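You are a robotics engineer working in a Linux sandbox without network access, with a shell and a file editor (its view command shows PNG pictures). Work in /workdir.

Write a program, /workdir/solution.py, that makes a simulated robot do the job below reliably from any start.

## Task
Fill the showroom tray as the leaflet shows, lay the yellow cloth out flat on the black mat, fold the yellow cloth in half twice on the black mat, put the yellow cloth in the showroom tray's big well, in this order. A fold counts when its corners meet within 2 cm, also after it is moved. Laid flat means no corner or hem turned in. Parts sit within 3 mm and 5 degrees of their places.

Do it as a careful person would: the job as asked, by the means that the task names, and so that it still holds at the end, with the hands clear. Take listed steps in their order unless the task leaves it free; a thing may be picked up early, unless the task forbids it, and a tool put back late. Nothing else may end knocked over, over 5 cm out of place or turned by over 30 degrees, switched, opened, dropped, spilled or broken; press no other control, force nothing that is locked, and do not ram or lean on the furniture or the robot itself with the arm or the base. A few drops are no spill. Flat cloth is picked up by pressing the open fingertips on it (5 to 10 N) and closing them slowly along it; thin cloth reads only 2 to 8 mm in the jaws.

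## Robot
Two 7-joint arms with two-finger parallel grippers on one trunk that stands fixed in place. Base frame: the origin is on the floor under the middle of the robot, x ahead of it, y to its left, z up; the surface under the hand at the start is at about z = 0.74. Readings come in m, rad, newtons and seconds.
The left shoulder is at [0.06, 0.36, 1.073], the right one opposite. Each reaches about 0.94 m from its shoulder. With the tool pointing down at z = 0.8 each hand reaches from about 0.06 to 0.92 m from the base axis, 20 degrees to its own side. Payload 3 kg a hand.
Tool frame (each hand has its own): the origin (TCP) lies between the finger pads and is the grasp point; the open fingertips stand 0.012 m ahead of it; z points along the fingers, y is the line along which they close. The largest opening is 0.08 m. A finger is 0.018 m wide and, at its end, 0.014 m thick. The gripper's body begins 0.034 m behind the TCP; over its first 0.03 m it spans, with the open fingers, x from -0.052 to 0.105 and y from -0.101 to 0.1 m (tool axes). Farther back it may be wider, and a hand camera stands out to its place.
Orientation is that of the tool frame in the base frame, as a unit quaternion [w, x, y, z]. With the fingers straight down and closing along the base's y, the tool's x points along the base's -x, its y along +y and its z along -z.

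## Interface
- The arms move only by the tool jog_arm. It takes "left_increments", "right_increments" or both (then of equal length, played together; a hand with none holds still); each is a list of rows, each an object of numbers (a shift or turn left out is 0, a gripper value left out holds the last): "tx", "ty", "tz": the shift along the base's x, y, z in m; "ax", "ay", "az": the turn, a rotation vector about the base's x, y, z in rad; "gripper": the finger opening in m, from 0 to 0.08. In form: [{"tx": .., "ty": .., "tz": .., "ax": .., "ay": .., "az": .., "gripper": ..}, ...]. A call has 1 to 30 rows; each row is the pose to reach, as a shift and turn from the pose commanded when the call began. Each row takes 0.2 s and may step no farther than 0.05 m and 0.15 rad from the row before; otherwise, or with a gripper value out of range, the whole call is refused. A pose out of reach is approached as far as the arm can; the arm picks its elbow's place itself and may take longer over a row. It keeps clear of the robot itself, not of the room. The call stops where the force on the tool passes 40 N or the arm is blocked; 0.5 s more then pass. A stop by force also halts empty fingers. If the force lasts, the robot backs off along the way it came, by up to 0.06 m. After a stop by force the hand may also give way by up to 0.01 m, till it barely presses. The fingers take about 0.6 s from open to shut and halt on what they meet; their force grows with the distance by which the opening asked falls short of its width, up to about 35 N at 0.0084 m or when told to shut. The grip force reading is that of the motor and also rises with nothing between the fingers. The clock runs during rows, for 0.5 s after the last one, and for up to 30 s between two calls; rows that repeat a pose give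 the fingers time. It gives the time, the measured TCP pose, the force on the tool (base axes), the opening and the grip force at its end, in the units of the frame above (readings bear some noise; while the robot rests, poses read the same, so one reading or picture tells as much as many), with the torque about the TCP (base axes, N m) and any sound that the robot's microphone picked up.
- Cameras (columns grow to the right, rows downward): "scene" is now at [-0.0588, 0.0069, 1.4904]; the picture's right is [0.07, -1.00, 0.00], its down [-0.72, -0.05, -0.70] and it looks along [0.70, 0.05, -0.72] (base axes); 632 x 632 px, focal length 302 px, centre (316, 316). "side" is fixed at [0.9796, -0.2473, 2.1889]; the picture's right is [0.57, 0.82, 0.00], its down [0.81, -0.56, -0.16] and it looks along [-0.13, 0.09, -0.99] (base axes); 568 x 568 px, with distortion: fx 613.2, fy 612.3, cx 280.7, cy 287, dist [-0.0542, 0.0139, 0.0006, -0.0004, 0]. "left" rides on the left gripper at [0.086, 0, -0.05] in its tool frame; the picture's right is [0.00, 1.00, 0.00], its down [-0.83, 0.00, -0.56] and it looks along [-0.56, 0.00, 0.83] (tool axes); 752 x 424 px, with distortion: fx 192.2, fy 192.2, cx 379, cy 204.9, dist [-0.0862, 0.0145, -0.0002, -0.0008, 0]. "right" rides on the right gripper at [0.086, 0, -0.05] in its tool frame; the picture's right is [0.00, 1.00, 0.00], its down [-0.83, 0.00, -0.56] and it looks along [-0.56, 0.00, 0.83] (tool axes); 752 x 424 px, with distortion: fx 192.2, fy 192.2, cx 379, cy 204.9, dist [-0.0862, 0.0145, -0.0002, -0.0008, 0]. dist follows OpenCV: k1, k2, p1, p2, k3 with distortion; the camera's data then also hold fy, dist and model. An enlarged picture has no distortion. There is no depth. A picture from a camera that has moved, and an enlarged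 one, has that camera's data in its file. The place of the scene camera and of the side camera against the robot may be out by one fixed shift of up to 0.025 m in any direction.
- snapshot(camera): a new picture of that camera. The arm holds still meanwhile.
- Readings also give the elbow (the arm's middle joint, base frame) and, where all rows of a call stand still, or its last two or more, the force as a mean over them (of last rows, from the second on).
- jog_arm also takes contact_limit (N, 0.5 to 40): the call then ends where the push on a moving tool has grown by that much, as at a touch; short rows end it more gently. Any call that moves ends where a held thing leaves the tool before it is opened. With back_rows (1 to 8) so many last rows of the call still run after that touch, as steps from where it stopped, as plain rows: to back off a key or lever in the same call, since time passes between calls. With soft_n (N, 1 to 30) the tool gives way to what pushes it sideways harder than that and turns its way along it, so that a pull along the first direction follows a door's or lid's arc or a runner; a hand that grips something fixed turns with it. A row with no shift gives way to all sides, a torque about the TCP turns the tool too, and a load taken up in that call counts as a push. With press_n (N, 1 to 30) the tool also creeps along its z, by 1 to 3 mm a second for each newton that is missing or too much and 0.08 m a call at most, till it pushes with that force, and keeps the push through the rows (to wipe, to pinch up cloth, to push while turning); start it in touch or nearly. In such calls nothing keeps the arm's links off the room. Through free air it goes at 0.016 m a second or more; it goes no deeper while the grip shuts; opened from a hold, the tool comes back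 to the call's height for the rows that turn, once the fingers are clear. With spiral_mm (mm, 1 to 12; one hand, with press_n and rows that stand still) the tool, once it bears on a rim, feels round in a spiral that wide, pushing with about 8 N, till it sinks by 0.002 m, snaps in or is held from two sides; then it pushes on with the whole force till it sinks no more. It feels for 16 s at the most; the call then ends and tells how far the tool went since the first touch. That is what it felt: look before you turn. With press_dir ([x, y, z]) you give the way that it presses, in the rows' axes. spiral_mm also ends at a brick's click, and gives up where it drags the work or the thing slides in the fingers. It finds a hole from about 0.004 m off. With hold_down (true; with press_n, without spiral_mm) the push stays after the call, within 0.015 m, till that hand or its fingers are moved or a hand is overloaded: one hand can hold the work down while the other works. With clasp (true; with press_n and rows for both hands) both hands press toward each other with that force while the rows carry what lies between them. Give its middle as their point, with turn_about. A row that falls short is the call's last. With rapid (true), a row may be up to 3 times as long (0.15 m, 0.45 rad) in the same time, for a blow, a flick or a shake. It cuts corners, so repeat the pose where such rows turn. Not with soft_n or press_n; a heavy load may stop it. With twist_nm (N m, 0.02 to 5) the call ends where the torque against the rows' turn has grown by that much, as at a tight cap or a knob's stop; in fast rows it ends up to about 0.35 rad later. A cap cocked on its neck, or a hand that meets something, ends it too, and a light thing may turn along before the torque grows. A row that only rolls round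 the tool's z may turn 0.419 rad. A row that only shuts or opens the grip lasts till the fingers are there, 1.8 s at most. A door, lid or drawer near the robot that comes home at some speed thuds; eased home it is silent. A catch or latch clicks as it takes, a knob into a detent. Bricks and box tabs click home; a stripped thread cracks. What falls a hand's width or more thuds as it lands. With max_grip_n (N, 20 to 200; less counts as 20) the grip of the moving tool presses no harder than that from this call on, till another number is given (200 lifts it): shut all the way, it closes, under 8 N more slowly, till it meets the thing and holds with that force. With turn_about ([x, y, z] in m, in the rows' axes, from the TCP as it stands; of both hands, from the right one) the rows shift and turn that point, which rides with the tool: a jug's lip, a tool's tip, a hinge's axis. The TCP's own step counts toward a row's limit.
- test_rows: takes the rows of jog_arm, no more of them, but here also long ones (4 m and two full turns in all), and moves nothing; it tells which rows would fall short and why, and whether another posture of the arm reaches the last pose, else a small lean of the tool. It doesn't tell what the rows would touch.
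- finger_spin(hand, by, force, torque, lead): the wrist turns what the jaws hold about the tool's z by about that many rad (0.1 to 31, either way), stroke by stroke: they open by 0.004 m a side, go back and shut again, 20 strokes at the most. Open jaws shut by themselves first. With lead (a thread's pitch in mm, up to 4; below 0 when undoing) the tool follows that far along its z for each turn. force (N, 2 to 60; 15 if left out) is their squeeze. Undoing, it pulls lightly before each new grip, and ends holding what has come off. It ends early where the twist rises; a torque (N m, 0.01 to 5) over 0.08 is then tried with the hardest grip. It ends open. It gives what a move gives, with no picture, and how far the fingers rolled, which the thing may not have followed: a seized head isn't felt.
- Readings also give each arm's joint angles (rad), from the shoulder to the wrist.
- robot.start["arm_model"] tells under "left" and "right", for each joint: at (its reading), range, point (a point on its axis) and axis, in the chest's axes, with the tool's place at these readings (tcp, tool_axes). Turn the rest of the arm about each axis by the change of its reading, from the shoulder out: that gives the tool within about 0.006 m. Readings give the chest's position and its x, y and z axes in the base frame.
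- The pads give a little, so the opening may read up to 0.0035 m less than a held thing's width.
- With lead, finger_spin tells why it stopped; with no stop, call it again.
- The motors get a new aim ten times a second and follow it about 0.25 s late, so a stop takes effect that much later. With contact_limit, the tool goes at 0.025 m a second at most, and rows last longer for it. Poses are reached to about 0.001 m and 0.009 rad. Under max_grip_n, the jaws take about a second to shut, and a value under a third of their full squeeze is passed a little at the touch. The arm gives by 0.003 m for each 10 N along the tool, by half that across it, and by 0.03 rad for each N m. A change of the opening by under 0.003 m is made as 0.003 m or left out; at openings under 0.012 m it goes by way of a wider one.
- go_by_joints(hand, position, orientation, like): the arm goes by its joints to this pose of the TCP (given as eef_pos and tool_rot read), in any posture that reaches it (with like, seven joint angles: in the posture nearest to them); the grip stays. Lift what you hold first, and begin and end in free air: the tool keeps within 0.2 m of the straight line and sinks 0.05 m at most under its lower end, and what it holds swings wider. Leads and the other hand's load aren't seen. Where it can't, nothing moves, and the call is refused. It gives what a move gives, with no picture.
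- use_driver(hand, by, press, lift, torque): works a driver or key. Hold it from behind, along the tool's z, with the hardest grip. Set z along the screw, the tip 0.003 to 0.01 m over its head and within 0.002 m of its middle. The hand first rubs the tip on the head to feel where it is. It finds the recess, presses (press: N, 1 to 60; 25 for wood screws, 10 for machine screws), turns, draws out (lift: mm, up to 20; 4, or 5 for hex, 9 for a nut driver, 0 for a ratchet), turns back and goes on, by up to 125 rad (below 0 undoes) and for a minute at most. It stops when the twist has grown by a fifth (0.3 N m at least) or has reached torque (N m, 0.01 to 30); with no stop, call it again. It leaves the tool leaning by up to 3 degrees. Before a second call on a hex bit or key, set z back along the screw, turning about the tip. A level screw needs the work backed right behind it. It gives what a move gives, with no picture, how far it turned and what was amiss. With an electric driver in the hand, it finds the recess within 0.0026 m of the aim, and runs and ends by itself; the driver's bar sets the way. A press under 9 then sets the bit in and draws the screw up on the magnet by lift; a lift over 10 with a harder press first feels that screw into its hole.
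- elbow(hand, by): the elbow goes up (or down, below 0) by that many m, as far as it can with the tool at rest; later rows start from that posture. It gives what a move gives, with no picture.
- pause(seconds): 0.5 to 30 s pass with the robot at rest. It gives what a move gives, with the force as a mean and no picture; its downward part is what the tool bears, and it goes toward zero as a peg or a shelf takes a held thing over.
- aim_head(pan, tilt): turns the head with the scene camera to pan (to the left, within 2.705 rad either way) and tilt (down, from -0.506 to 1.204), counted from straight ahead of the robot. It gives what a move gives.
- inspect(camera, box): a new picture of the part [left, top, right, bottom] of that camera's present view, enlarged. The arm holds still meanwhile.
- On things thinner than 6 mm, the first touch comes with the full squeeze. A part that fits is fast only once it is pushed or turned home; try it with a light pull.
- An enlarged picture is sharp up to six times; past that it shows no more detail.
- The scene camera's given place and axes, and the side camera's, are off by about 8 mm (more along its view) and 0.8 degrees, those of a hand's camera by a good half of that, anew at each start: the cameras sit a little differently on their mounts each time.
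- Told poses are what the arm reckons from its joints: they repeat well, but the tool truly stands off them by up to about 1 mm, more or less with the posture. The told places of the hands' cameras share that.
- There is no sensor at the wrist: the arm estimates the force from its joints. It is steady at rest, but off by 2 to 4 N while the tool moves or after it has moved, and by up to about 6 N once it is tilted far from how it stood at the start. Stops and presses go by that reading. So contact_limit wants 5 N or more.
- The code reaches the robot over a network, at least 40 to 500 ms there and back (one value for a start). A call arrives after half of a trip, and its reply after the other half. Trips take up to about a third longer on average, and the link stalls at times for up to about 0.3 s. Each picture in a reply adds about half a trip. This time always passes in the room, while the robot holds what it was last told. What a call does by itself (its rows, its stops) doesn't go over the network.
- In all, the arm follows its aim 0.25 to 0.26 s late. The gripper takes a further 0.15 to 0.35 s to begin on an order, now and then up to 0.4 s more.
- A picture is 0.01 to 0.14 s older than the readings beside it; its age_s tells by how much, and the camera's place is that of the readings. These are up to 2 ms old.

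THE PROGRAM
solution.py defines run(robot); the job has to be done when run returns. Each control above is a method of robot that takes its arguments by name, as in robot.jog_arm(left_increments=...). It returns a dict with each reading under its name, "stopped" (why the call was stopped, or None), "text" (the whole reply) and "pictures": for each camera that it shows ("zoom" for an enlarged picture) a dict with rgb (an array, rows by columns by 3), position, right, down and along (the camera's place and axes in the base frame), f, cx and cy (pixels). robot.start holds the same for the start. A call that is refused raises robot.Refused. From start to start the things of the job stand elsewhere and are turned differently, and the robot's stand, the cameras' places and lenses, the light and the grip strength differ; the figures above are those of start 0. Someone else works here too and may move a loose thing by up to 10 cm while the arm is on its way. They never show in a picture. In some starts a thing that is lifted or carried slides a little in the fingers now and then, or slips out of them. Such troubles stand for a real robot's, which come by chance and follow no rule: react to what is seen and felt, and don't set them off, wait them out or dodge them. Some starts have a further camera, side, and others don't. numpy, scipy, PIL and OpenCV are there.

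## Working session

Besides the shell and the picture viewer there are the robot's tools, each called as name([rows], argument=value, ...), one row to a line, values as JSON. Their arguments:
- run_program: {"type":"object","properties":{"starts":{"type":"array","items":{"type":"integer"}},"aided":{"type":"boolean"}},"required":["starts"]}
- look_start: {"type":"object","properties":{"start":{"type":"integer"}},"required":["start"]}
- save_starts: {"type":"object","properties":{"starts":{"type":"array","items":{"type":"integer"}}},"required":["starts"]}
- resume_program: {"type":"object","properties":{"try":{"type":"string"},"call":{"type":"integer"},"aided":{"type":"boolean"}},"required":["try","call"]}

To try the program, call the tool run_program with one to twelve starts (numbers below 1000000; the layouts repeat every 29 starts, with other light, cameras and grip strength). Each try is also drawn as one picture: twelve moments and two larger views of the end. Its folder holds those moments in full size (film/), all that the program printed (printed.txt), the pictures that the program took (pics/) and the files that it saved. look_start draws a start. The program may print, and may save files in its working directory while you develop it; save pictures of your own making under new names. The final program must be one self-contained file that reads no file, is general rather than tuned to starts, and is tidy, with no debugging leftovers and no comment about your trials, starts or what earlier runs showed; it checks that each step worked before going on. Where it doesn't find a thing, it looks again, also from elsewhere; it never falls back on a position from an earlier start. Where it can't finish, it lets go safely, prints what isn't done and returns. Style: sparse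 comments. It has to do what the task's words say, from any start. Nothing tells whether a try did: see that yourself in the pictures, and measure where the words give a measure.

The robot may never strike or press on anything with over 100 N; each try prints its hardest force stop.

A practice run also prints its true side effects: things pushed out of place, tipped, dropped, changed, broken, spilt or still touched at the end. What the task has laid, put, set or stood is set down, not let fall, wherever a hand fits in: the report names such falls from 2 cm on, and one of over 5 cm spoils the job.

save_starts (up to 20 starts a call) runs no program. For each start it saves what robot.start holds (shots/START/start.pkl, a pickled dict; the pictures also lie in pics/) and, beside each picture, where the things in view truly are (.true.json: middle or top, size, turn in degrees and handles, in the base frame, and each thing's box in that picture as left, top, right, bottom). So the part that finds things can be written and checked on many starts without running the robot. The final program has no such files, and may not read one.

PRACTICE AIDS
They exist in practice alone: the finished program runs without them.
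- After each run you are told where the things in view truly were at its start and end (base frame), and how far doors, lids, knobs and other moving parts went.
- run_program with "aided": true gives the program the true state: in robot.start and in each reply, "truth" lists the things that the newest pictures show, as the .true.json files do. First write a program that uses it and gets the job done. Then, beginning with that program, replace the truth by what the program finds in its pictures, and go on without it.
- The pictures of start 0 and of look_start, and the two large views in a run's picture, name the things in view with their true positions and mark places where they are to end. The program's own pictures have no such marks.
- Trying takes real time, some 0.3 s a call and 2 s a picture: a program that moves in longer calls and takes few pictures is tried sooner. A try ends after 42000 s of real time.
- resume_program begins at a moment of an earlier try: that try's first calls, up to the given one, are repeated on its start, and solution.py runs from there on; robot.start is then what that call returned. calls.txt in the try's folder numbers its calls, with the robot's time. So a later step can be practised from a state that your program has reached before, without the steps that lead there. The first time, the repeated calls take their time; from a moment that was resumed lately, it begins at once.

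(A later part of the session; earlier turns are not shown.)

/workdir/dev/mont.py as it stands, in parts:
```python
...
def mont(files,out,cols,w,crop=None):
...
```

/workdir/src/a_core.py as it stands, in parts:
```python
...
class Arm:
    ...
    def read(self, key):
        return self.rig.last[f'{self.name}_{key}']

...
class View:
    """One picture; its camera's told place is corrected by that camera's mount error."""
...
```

run_program(starts=[31,32,34,37,40,45,53,57], aided=true)

```text
start 31: the program ran to its end; ended at 35 s after 24 calls; force stops 0; side effects: none; picture: runs/015_start31/film.png
truly, at the start (base frame, m): small cleaner bottle middle [0.648, 0.009, 0.78], turned -90.0 degrees; round watch charger middle [0.641, -0.091, 0.746], turned -127.0 degrees; green watch head middle [0.739, -0.189, 0.745], turned -66.0 degrees; green strap pack middle [0.827, -0.135, 0.772], turned -6.0 degrees; round watch charger middle [0.646, -0.157, 0.746], turned -91.0 degrees; purple watch head middle [0.907, -0.109, 0.745], turned -22.0 degrees; purple strap pack middle [0.698, -0.002, 0.772], turned 73.0 degrees; round watch charger middle [0.751, -0.104, 0.746], turned 109.0 degrees; orange watch head middle [0.587, -0.002, 0.745], turned 110.0 degrees; orange strap pack middle [0.813, -0.076, 0.772], turned -42.0 degrees; round watch charger middle [0.841, -0.205, 0.746], turned 114.0 degrees; red watch head middle [0.829, 0.014, 0.745], turned 110.0 degrees; red strap pack middle [0.754, -0.027, 0.772], turned -106.0 degrees; yellow cloth middle [0.786, 0.245, 0.761], its own corners [[0.817, 0.328, 0.743], [0.79, 0.24, 0.743], [0.709, 0.143, 0.743], [0.723, 0.296, 0.744]], 28% lying open; black mat top [0.78, 0.24, 0.742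], turned -90.0 degrees; showroom tray's big well top [0.688, -0.335, 0.748], turned -90.0 degrees
truly, at the end (base frame, m): small cleaner bottle middle [0.648, 0.009, 0.78], turned -90.0 degrees; round watch charger middle [0.641, -0.091, 0.746], turned -127.0 degrees; green watch head middle [0.739, -0.189, 0.745], turned -66.0 degrees; green strap pack middle [0.827, -0.135, 0.772], turned -6.0 degrees; round watch charger middle [0.646, -0.157, 0.746], turned -91.0 degrees; purple watch head middle [0.907, -0.109, 0.745], turned -22.0 degrees; purple strap pack middle [0.698, -0.002, 0.772], turned 73.0 degrees; round watch charger middle [0.751, -0.104, 0.746], turned 109.0 degrees; orange watch head middle [0.587, -0.002, 0.745], turned 110.0 degrees; orange strap pack middle [0.813, -0.076, 0.772], turned -42.0 degrees; round watch charger middle [0.841, -0.205, 0.746], turned 114.0 degrees; red watch head middle [0.829, 0.014, 0.745], turned 110.0 degrees; red strap pack middle [0.754, -0.027, 0.772], turned -106.0 degrees; yellow cloth middle [0.786, 0.245, 0.761], its own corners [[0.817, 0.328, 0.743], [0.79, 0.24, 0.743], [0.709, 0.143, 0.743], [0.723, 0.296, 0.744]], 28% lying open; black mat top [0.78, 0.24, 0.742], turned -90.0 degrees; showroom tray's big well top [0.688, -0.335, 0.748], turned -90.0 degrees
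   [7.3] right hand out of reach, approached as far as the arm can: row 3 (row 3: the arm is stretched; short by 0.006 m and 0.105 rad)
   [32.3] left hand out of reach, approached as far as the arm can: row 13 (row 13: the arm is stretched; short by 0.017 m and 0.017 rad)
   [34.5] left hand out of reach, approached as far as the arm can: row 2 (row 2: the arm is stretched; short by 0.001 m and 0.122 rad)

start 32: the program ran to its end; ended at 37 s after 24 calls; force stops 0; side effects: none; picture: runs/015_start32/film.png
truly, at the start (base frame, m): small cleaner bottle middle [0.714, -0.177, 0.78], turned 123.0 degrees; round watch charger middle [0.664, -0.283, 0.746], turned 71.0 degrees; green watch head middle [0.769, -0.3, 0.745], turned -76.0 degrees; green strap pack middle [0.76, -0.129, 0.772], turned 174.0 degrees; round watch charger middle [0.833, -0.244, 0.746], turned -59.0 degrees; purple watch head middle [0.878, -0.3, 0.745], turned -2.0 degrees; purple strap pack middle [0.65, -0.225, 0.772], turned -36.0 degrees; round watch charger middle [0.699, -0.114, 0.746], turned 104.0 degrees; orange watch head middle [0.812, -0.18, 0.745], turned 79.0 degrees; orange strap pack middle [0.924, -0.305, 0.772], turned 92.0 degrees; round watch charger middle [0.91, -0.195, 0.746], turned 9.0 degrees; red watch head middle [0.598, -0.158, 0.745], turned -95.0 degrees; red strap pack middle [0.826, -0.116, 0.772], turned -77.0 degrees; yellow cloth middle [0.739, 0.133, 0.761], its own corners [[0.773, 0.215, 0.743], [0.738, 0.133, 0.743], [0.673, 0.02, 0.743], [0.699, 0.187, 0.745]], 25% lying open; black mat top [0.78, 0.14, 0.742], turned -90.0 degrees; showroom tray's big well top [0.688, -0.435, 0.748], turned -90.0 degrees
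truly, at the end (base frame, m): small cleaner bottle middle [0.714, -0.177, 0.78], turned 123.0 degrees; round watch charger middle [0.664, -0.283, 0.746], turned 71.0 degrees; green watch head middle [0.769, -0.3, 0.745], turned -76.0 degrees; green strap pack middle [0.76, -0.129, 0.772], turned 174.0 degrees; round watch charger middle [0.833, -0.244, 0.746], turned -59.0 degrees; purple watch head middle [0.878, -0.3, 0.745], turned -2.0 degrees; purple strap pack middle [0.65, -0.225, 0.772], turned -36.0 degrees; round watch charger middle [0.699, -0.114, 0.746], turned 104.0 degrees; orange watch head middle [0.812, -0.18, 0.745], turned 79.0 degrees; orange strap pack middle [0.924, -0.305, 0.772], turned 92.0 degrees; round watch charger middle [0.91, -0.195, 0.746], turned 9.0 degrees; red watch head middle [0.598, -0.158, 0.745], turned -95.0 degrees; red strap pack middle [0.826, -0.116, 0.772], turned -77.0 degrees; yellow cloth middle [0.739, 0.133, 0.761], its own corners [[0.773, 0.215, 0.743], [0.738, 0.133, 0.743], [0.673, 0.02, 0.743], [0.699, 0.187, 0.745]], 25% lying open; black mat top [0.78, 0.14, 0.742], turned -90.0 degrees; showroom tray's big well top [0.688, -0.435, 0.748], turned -90.0 degrees
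   [7.4] right hand out of reach, approached as far as the arm can: row 1 (row 1: the arm is stretched; short by 0.005 m and 0.087 rad)
   [34.3] left hand out of reach, approached as far as the arm can: row 14 (row 14: the arm is stretched; short by 0.043 m and 0.035 rad)
   [35.9] left hand out of reach, approached as far as the arm can: row 1 (row 1: the arm is stretched; short by 0.003 m and 0.052 rad)

start 34: the program ran to its end; ended at 41 s after 24 calls; force stops 0; side effects: none; picture: runs/015_start34/film.png
truly, at the start (base frame, m): small cleaner bottle middle [0.69, 0.039, 0.78], turned -2.0 degrees; round watch charger middle [0.572, -0.066, 0.746], turned 121.0 degrees; green watch head middle [0.74, -0.127, 0.745], turned -86.0 degrees; green strap pack middle [0.686, -0.083, 0.772], turned 87.0 degrees; round watch charger middle [0.682, -0.016, 0.746], turned 125.0 degrees; purple watch head middle [0.629, -0.125, 0.745], turned 177.0 degrees; purple strap pack middle [0.841, 0.002, 0.772], turned -88.0 degrees; round watch charger middle [0.62, 0.021, 0.746], turned -17.0 degrees; orange watch head middle [0.558, -0.137, 0.745], turned -86.0 degrees; orange strap pack middle [0.775, -0.001, 0.772], turned 31.0 degrees; round watch charger middle [0.559, 0.064, 0.746], turned -28.0 degrees; red watch head middle [0.876, -0.127, 0.745], turned 87.0 degrees; red strap pack middle [0.812, -0.113, 0.772], turned 106.0 degrees; yellow cloth middle [0.713, 0.288, 0.758], its own corners [[0.732, 0.367, 0.743], [0.719, 0.275, 0.743], [0.65, 0.158, 0.743], [0.661, 0.35, 0.755]], 30% lying open; black mat top [0.73, 0.29, 0.742], turned -90.0 degrees; showroom tray's big well top [0.638, -0.285, 0.748], turned -90.0 degrees
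truly, at the end (base frame, m): small cleaner bottle middle [0.69, 0.039, 0.78], turned -2.0 degrees; round watch charger middle [0.572, -0.066, 0.746], turned 121.0 degrees; green watch head middle [0.74, -0.127, 0.745], turned -86.0 degrees; green strap pack middle [0.686, -0.083, 0.772], turned 87.0 degrees; round watch charger middle [0.682, -0.016, 0.746], turned 125.0 degrees; purple watch head middle [0.629, -0.125, 0.745], turned 177.0 degrees; purple strap pack middle [0.841, 0.002, 0.772], turned -88.0 degrees; round watch charger middle [0.62, 0.021, 0.746], turned -17.0 degrees; orange watch head middle [0.558, -0.137, 0.745], turned -86.0 degrees; orange strap pack middle [0.775, -0.001, 0.772], turned 31.0 degrees; round watch charger middle [0.559, 0.064, 0.746], turned -28.0 degrees; red watch head middle [0.876, -0.127, 0.745], turned 87.0 degrees; red strap pack middle [0.812, -0.113, 0.772], turned 106.0 degrees; yellow cloth middle [0.713, 0.288, 0.758], its own corners [[0.732, 0.367, 0.743], [0.719, 0.275, 0.743], [0.65, 0.158, 0.743], [0.661, 0.35, 0.755]], 30% lying open; black mat top [0.73, 0.29, 0.742], turned -90.0 degrees; showroom tray's big well top [0.638, -0.285, 0.748], turned -90.0 degrees

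start 37: the program ran to its end; ended at 35 s after 24 calls; force stops 0; side effects: none; picture: runs/015_start37/film.png
truly, at the start (base frame, m): small cleaner bottle middle [0.724, -0.179, 0.78], turned 157.0 degrees; round watch charger middle [0.813, -0.094, 0.746], turned -17.0 degrees; green watch head middle [0.745, -0.253, 0.745], turned -81.0 degrees; green strap pack middle [0.585, -0.066, 0.772], turned -159.0 degrees; round watch charger middle [0.824, -0.174, 0.746], turned 167.0 degrees; purple watch head middle [0.735, -0.107, 0.745], turned 72.0 degrees; purple strap pack middle [0.552, -0.17, 0.772], turned 172.0 degrees; round watch charger middle [0.779, -0.034, 0.746], turned 32.0 degrees; orange watch head middle [0.553, -0.239, 0.745], turned 109.0 degrees; orange strap pack middle [0.525, -0.041, 0.772], turned 93.0 degrees; round watch charger middle [0.625, -0.157, 0.746], turned 159.0 degrees; red watch head middle [0.644, -0.247, 0.745], turned -153.0 degrees; red strap pack middle [0.696, -0.013, 0.772], turned 151.0 degrees; yellow cloth middle [0.673, 0.205, 0.76], its own corners [[0.641, 0.293, 0.743], [0.652, 0.21, 0.743], [0.705, 0.072, 0.743], [0.593, 0.205, 0.753]], 28% lying open; black mat top [0.73, 0.19, 0.742], turned -90.0 degrees; showroom tray's big well top [0.638, -0.385, 0.748], turned -90.0 degrees
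truly, at the end (base frame, m): small cleaner bottle middle [0.724, -0.179, 0.78], turned 157.0 degrees; round watch charger middle [0.813, -0.094, 0.746], turned -17.0 degrees; green watch head middle [0.745, -0.253, 0.745], turned -81.0 degrees; green strap pack middle [0.585, -0.066, 0.772], turned -159.0 degrees; round watch charger middle [0.824, -0.174, 0.746], turned 167.0 degrees; purple watch head middle [0.735, -0.107, 0.745], turned 72.0 degrees; purple strap pack middle [0.552, -0.17, 0.772], turned 172.0 degrees; round watch charger middle [0.779, -0.034, 0.746], turned 32.0 degrees; orange watch head middle [0.553, -0.239, 0.745], turned 109.0 degrees; orange strap pack middle [0.525, -0.041, 0.772], turned 93.0 degrees; round watch charger middle [0.625, -0.157, 0.746], turned 159.0 degrees; red watch head middle [0.644, -0.247, 0.745], turned -153.0 degrees; red strap pack middle [0.696, -0.013, 0.772], turned 151.0 degrees; yellow cloth middle [0.673, 0.205, 0.76], its own corners [[0.641, 0.293, 0.743], [0.652, 0.21, 0.743], [0.705, 0.072, 0.743], [0.593, 0.205, 0.753]], 28% lying open; black mat top [0.73, 0.19, 0.742], turned -90.0 degrees; showroom tray's big well top [0.638, -0.385, 0.748], turned -90.0 degrees
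   [27.2] left hand out of reach, approached as far as the arm can: row 15 (row 15: the arm is stretched; short by 0.039 m and 0.035 rad)

start 40: the program ran to its end; ended at 32 s after 23 calls; force stops 0; side effects: none; picture: runs/015_start40/film.png
truly, at the start (base frame, m): small cleaner bottle middle [0.755, -0.072, 0.78], turned 15.0 degrees; round watch charger middle [0.652, -0.127, 0.746], turned -147.0 degrees; green watch head middle [0.679, -0.202, 0.745], turned -105.0 degrees; green strap pack middle [0.595, -0.06, 0.772], turned 173.0 degrees; round watch charger middle [0.847, -0.204, 0.746], turned 52.0 degrees; purple watch head middle [0.848, -0.031, 0.745], turned -30.0 degrees; purple strap pack middle [0.683, 0.022, 0.772], turned -103.0 degrees; round watch charger middle [0.667, -0.052, 0.746], turned -122.0 degrees; orange watch head middle [0.596, -0.201, 0.745], turned -43.0 degrees; orange strap pack middle [0.821, -0.129, 0.772], turned -135.0 degrees; round watch charger middle [0.736, 0.004, 0.746], turned -23.0 degrees; red watch head middle [0.596, 0.019, 0.745], turned 115.0 degrees; red strap pack middle [0.881, -0.145, 0.772], turned 171.0 degrees; yellow cloth middle [0.765, 0.223, 0.76], its own corners [[0.766, 0.321, 0.743], [0.743, 0.246, 0.743], [0.748, 0.087, 0.743], [0.702, 0.25, 0.746]], 27% lying open; black mat top [0.73, 0.24, 0.742], turned -90.0 degrees; showroom tray's big well top [0.638, -0.335, 0.748], turned -90.0 degrees
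truly, at the end (base frame, m): small cleaner bottle middle [0.755, -0.072, 0.78], turned 15.0 degrees; round watch charger middle [0.652, -0.127, 0.746], turned -147.0 degrees; green watch head middle [0.679, -0.202, 0.745], turned -105.0 degrees; green strap pack middle [0.595, -0.06, 0.772], turned 173.0 degrees; round watch charger middle [0.847, -0.204, 0.746], turned 52.0 degrees; purple watch head middle [0.848, -0.031, 0.745], turned -30.0 degrees; purple strap pack middle [0.683, 0.022, 0.772], turned -103.0 degrees; round watch charger middle [0.667, -0.052, 0.746], turned -122.0 degrees; orange watch head middle [0.596, -0.201, 0.745], turned -43.0 degrees; orange strap pack middle [0.821, -0.129, 0.772], turned -135.0 degrees; round watch charger middle [0.736, 0.004, 0.746], turned -23.0 degrees; red watch head middle [0.596, 0.019, 0.745], turned 115.0 degrees; red strap pack middle [0.881, -0.145, 0.772], turned 171.0 degrees; yellow cloth middle [0.765, 0.223, 0.76], its own corners [[0.766, 0.321, 0.743], [0.743, 0.246, 0.743], [0.748, 0.087, 0.743], [0.702, 0.25, 0.746]], 27% lying open; black mat top [0.73, 0.24, 0.742], turned -90.0 degrees; showroom tray's big well top [0.638, -0.335, 0.748], turned -90.0 degrees
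   [31.8] left hand out of reach, approached as far as the arm can: row 1 (row 1: the arm is stretched; short by 0.002 m and 0.052 rad)

start 45: the program ran to its end; ended at 39 s after 23 calls; force stops 0; side effects: none; picture: runs/015_start45/film.png
truly, at the start (base frame, m): small cleaner bottle middle [0.596, -0.121, 0.78], turned 139.0 degrees; round watch charger middle [0.568, -0.215, 0.746], turned -52.0 degrees; green watch head middle [0.72, -0.276, 0.745], turned -95.0 degrees; green strap pack middle [0.66, -0.167, 0.772], turned -8.0 degrees; round watch charger middle [0.783, -0.161, 0.746], turned 133.0 degrees; purple watch head middle [0.654, -0.084, 0.745], turned 106.0 degrees; purple strap pack middle [0.716, -0.129, 0.772], turned -176.0 degrees; round watch charger middle [0.868, -0.238, 0.746], turned -79.0 degrees; orange watch head middle [0.863, -0.123, 0.745], turned -88.0 degrees; orange strap pack middle [0.772, -0.086, 0.772], turned 12.0 degrees; round watch charger middle [0.573, -0.302, 0.746], turned -62.0 degrees; red watch head middle [0.646, -0.271, 0.745], turned 135.0 degrees; red strap pack middle [0.71, -0.19, 0.772], turned 80.0 degrees; yellow cloth middle [0.782, 0.144, 0.76], its own corners [[0.809, 0.24, 0.743], [0.756, 0.169, 0.743], [0.695, 0.069, 0.743], [0.708, 0.1, 0.743]], 22% lying open; black mat top [0.73, 0.14, 0.742], turned -90.0 degrees; showroom tray's big well top [0.638, -0.435, 0.748], turned -90.0 degrees
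truly, at the end (base frame, m): small cleaner bottle middle [0.596, -0.121, 0.78], turned 139.0 degrees; round watch charger middle [0.568, -0.215, 0.746], turned -52.0 degrees; green watch head middle [0.72, -0.276, 0.745], turned -95.0 degrees; green strap pack middle [0.66, -0.167, 0.772], turned -8.0 degrees; round watch charger middle [0.783, -0.161, 0.746], turned 133.0 degrees; purple watch head middle [0.654, -0.084, 0.745], turned 106.0 degrees; purple strap pack middle [0.716, -0.129, 0.772], turned -176.0 degrees; round watch charger middle [0.868, -0.238, 0.746], turned -79.0 degrees; orange watch head middle [0.863, -0.123, 0.745], turned -88.0 degrees; orange strap pack middle [0.772, -0.086, 0.772], turned 12.0 degrees; round watch charger middle [0.573, -0.302, 0.746], turned -62.0 degrees; red watch head middle [0.646, -0.271, 0.745], turned 135.0 degrees; red strap pack middle [0.71, -0.19, 0.772], turned 80.0 degrees; yellow cloth middle [0.782, 0.144, 0.76], its own corners [[0.809, 0.24, 0.743], [0.756, 0.169, 0.743], [0.695, 0.069, 0.743], [0.708, 0.1, 0.743]], 22% lying open; black mat top [0.73, 0.14, 0.742], turned -90.0 degrees; showroom tray's big well top [0.638, -0.435, 0.748], turned -90.0 degrees
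   [36.6] left hand out of reach, approached as far as the arm can: row 15 (row 15: the arm is stretched; short by 0.037 m and 0.035 rad)
   [38.5] left hand out of reach, approached as far as the arm can: row 2 (row 2: the arm is stretched; short by 0.002 m and 0.122 rad)

start 53: the program ran to its end; ended at 30 s after 23 calls; force stops 0; side effects: none; picture: runs/015_start53/film.png
truly, at the start (base frame, m): small cleaner bottle middle [0.65, -0.111, 0.78], turned 95.0 degrees; round watch charger middle [0.565, -0.222, 0.746], turned -15.0 degrees; green watch head middle [0.702, -0.288, 0.745], turned -81.0 degrees; green strap pack middle [0.747, -0.106, 0.772], turned -67.0 degrees; round watch charger middle [0.633, -0.275, 0.746], turned 111.0 degrees; purple watch head middle [0.849, -0.292, 0.745], turned -18.0 degrees; purple strap pack middle [0.891, -0.178, 0.772], turned -47.0 degrees; round watch charger middle [0.663, -0.19, 0.746], turned -28.0 degrees; orange watch head middle [0.56, -0.282, 0.745], turned -69.0 degrees; orange strap pack middle [0.767, -0.277, 0.772], turned 92.0 degrees; round watch charger middle [0.827, -0.146, 0.746], turned 34.0 degrees; red watch head middle [0.597, -0.058, 0.747], turned 113.0 degrees; red strap pack middle [0.593, -0.115, 0.772], turned 167.0 degrees; yellow cloth middle [0.781, 0.123, 0.76], its own corners [[0.769, 0.218, 0.743], [0.765, 0.137, 0.743], [0.765, 0.001, 0.743], [0.709, 0.136, 0.746]], 28% lying open; black mat top [0.73, 0.14, 0.742], turned -90.0 degrees; showroom tray's big well top [0.638, -0.435, 0.748], turned -90.0 degrees
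truly, at the end (base frame, m): small cleaner bottle middle [0.65, -0.111, 0.78], turned 95.0 degrees; round watch charger middle [0.565, -0.222, 0.746], turned -15.0 degrees; green watch head middle [0.702, -0.288, 0.745], turned -81.0 degrees; green strap pack middle [0.747, -0.106, 0.772], turned -67.0 degrees; round watch charger middle [0.633, -0.275, 0.746], turned 111.0 degrees; purple watch head middle [0.849, -0.292, 0.745], turned -18.0 degrees; purple strap pack middle [0.891, -0.178, 0.772], turned -47.0 degrees; round watch charger middle [0.663, -0.19, 0.746], turned -28.0 degrees; orange watch head middle [0.56, -0.282, 0.745], turned -69.0 degrees; orange strap pack middle [0.767, -0.277, 0.772], turned 92.0 degrees; round watch charger middle [0.827, -0.146, 0.746], turned 34.0 degrees; red watch head middle [0.597, -0.058, 0.747], turned 113.0 degrees; red strap pack middle [0.593, -0.115, 0.772], turned 167.0 degrees; yellow cloth middle [0.781, 0.123, 0.76], its own corners [[0.769, 0.218, 0.743], [0.765, 0.137, 0.743], [0.765, 0.001, 0.743], [0.709, 0.136, 0.746]], 28% lying open; black mat top [0.73, 0.14, 0.742], turned -90.0 degrees; showroom tray's big well top [0.638, -0.435, 0.748], turned -90.0 degrees
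   [27.9] left hand out of reach, approached as far as the arm can: row 15 (row 15: the arm is stretched; short by 0.037 m and 0.035 rad)
   [29.5] left hand out of reach, approached as far as the arm can: row 1 (row 1: the arm is stretched; short by 0.002 m and 0.052 rad)

start 57: the program ran to its end; ended at 33 s after 23 calls; force stops 0; side effects: none; picture: runs/015_start57/film.png
truly, at the start (base frame, m): small cleaner bottle middle [0.849, -0.009, 0.78], turned -65.0 degrees; round watch charger middle [0.699, -0.033, 0.746], turned -97.0 degrees; green watch head middle [0.722, -0.158, 0.745], turned -82.0 degrees; green strap pack middle [0.56, -0.077, 0.772], turned 112.0 degrees; round watch charger middle [0.669, 0.031, 0.746], turned 46.0 degrees; purple watch head middle [0.861, -0.133, 0.745], turned 51.0 degrees; purple strap pack middle [0.763, 0.022, 0.772], turned 109.0 degrees; round watch charger middle [0.661, -0.2, 0.746], turned 35.0 degrees; orange watch head middle [0.585, -0.196, 0.745], turned 136.0 degrees; orange strap pack middle [0.594, 0.005, 0.772], turned -8.0 degrees; round watch charger middle [0.637, -0.066, 0.746], turned -178.0 degrees; red watch head middle [0.783, -0.053, 0.745], turned 91.0 degrees; red strap pack middle [0.758, -0.107, 0.772], turned -10.0 degrees; yellow cloth middle [0.769, 0.234, 0.758], its own corners [[0.742, 0.334, 0.743], [0.755, 0.248, 0.744], [0.766, 0.098, 0.743], [0.69, 0.224, 0.744]], 30% lying open; black mat top [0.73, 0.24, 0.742], turned -90.0 degrees; showroom tray's big well top [0.638, -0.335, 0.748], turned -90.0 degrees
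truly, at the end (base frame, m): small cleaner bottle middle [0.849, -0.009, 0.78], turned -65.0 degrees; round watch charger middle [0.699, -0.033, 0.746], turned -97.0 degrees; green watch head middle [0.722, -0.158, 0.745], turned -82.0 degrees; green strap pack middle [0.56, -0.077, 0.772], turned 112.0 degrees; round watch charger middle [0.669, 0.031, 0.746], turned 46.0 degrees; purple watch head middle [0.861, -0.133, 0.745], turned 51.0 degrees; purple strap pack middle [0.763, 0.022, 0.772], turned 109.0 degrees; round watch charger middle [0.661, -0.2, 0.746], turned 35.0 degrees; orange watch head middle [0.585, -0.196, 0.745], turned 136.0 degrees; orange strap pack middle [0.594, 0.005, 0.772], turned -8.0 degrees; round watch charger middle [0.637, -0.066, 0.746], turned -178.0 degrees; red watch head middle [0.783, -0.053, 0.745], turned 91.0 degrees; red strap pack middle [0.758, -0.107, 0.772], turned -10.0 degrees; yellow cloth middle [0.769, 0.234, 0.758], its own corners [[0.742, 0.334, 0.743], [0.755, 0.248, 0.744], [0.766, 0.098, 0.743], [0.69, 0.224, 0.744]], 30% lying open; black mat top [0.73, 0.24, 0.742], turned -90.0 degrees; showroom tray's big well top [0.638, -0.335, 0.748], turned -90.0 degrees
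   [32.8] left hand out of reach, approached as far as the arm can: row 2 (row 2: the arm is stretched; short by 0.002 m and 0.122 rad)
```

```bash
cd /workdir; cat > dev/off.py <<'EOF'
import json,glob,sys,pickle,os,time
sys.path.insert(0,'/workdir')
for _f in sorted(glob.glob('/workdir/src/*.py')): exec(compile(open(_f).read(),_f,'exec'))
from dev.mont import mont
from dev.truth import things as true_things
np.set_printoptions(precision=4,suppress=True,linewidth=170)
class FakeCam:
    def __init__(s,name): s.name=name; s.mount=np.zeros(6); s.gain=np.ones(3); s.arm=None if name=='scene' else name
def unpack(d,cams):
    v=View.__new__(View); vars(v).update({k:x for k,x in d.items() if k not in('png','name','mount','gain')})
    v.rgb=cv2.imdecode(d['png'],1); v.tints={}
    v.camera=cams.setdefault(d['name'],FakeCam(d['name'])); v.saved=(d['mount'],d['gain']); return v
def views_of(run):
    cams={}
    return [(t,unpack(d,cams)) for t,d in pickle.load(open(f'/workdir/runs/{run}/views.pkl','rb'))],cams
EOF
python3 - <<'EOF'
exec(open('/workdir/dev/off.py').read())
ims=[]
for r in sorted(glob.glob('runs/015*')):
    V,c=views_of(r[5:])
    s=[v for t,v in V if t=='survey']; l=[v for t,v in V if t=='left']
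    ims+= [s[1].rgb[...,::-1], l[0].rgb[...,::-1]]
mont(ims,'tmp/m1.png',4,480)
EOF
```

```text
(no output)
```

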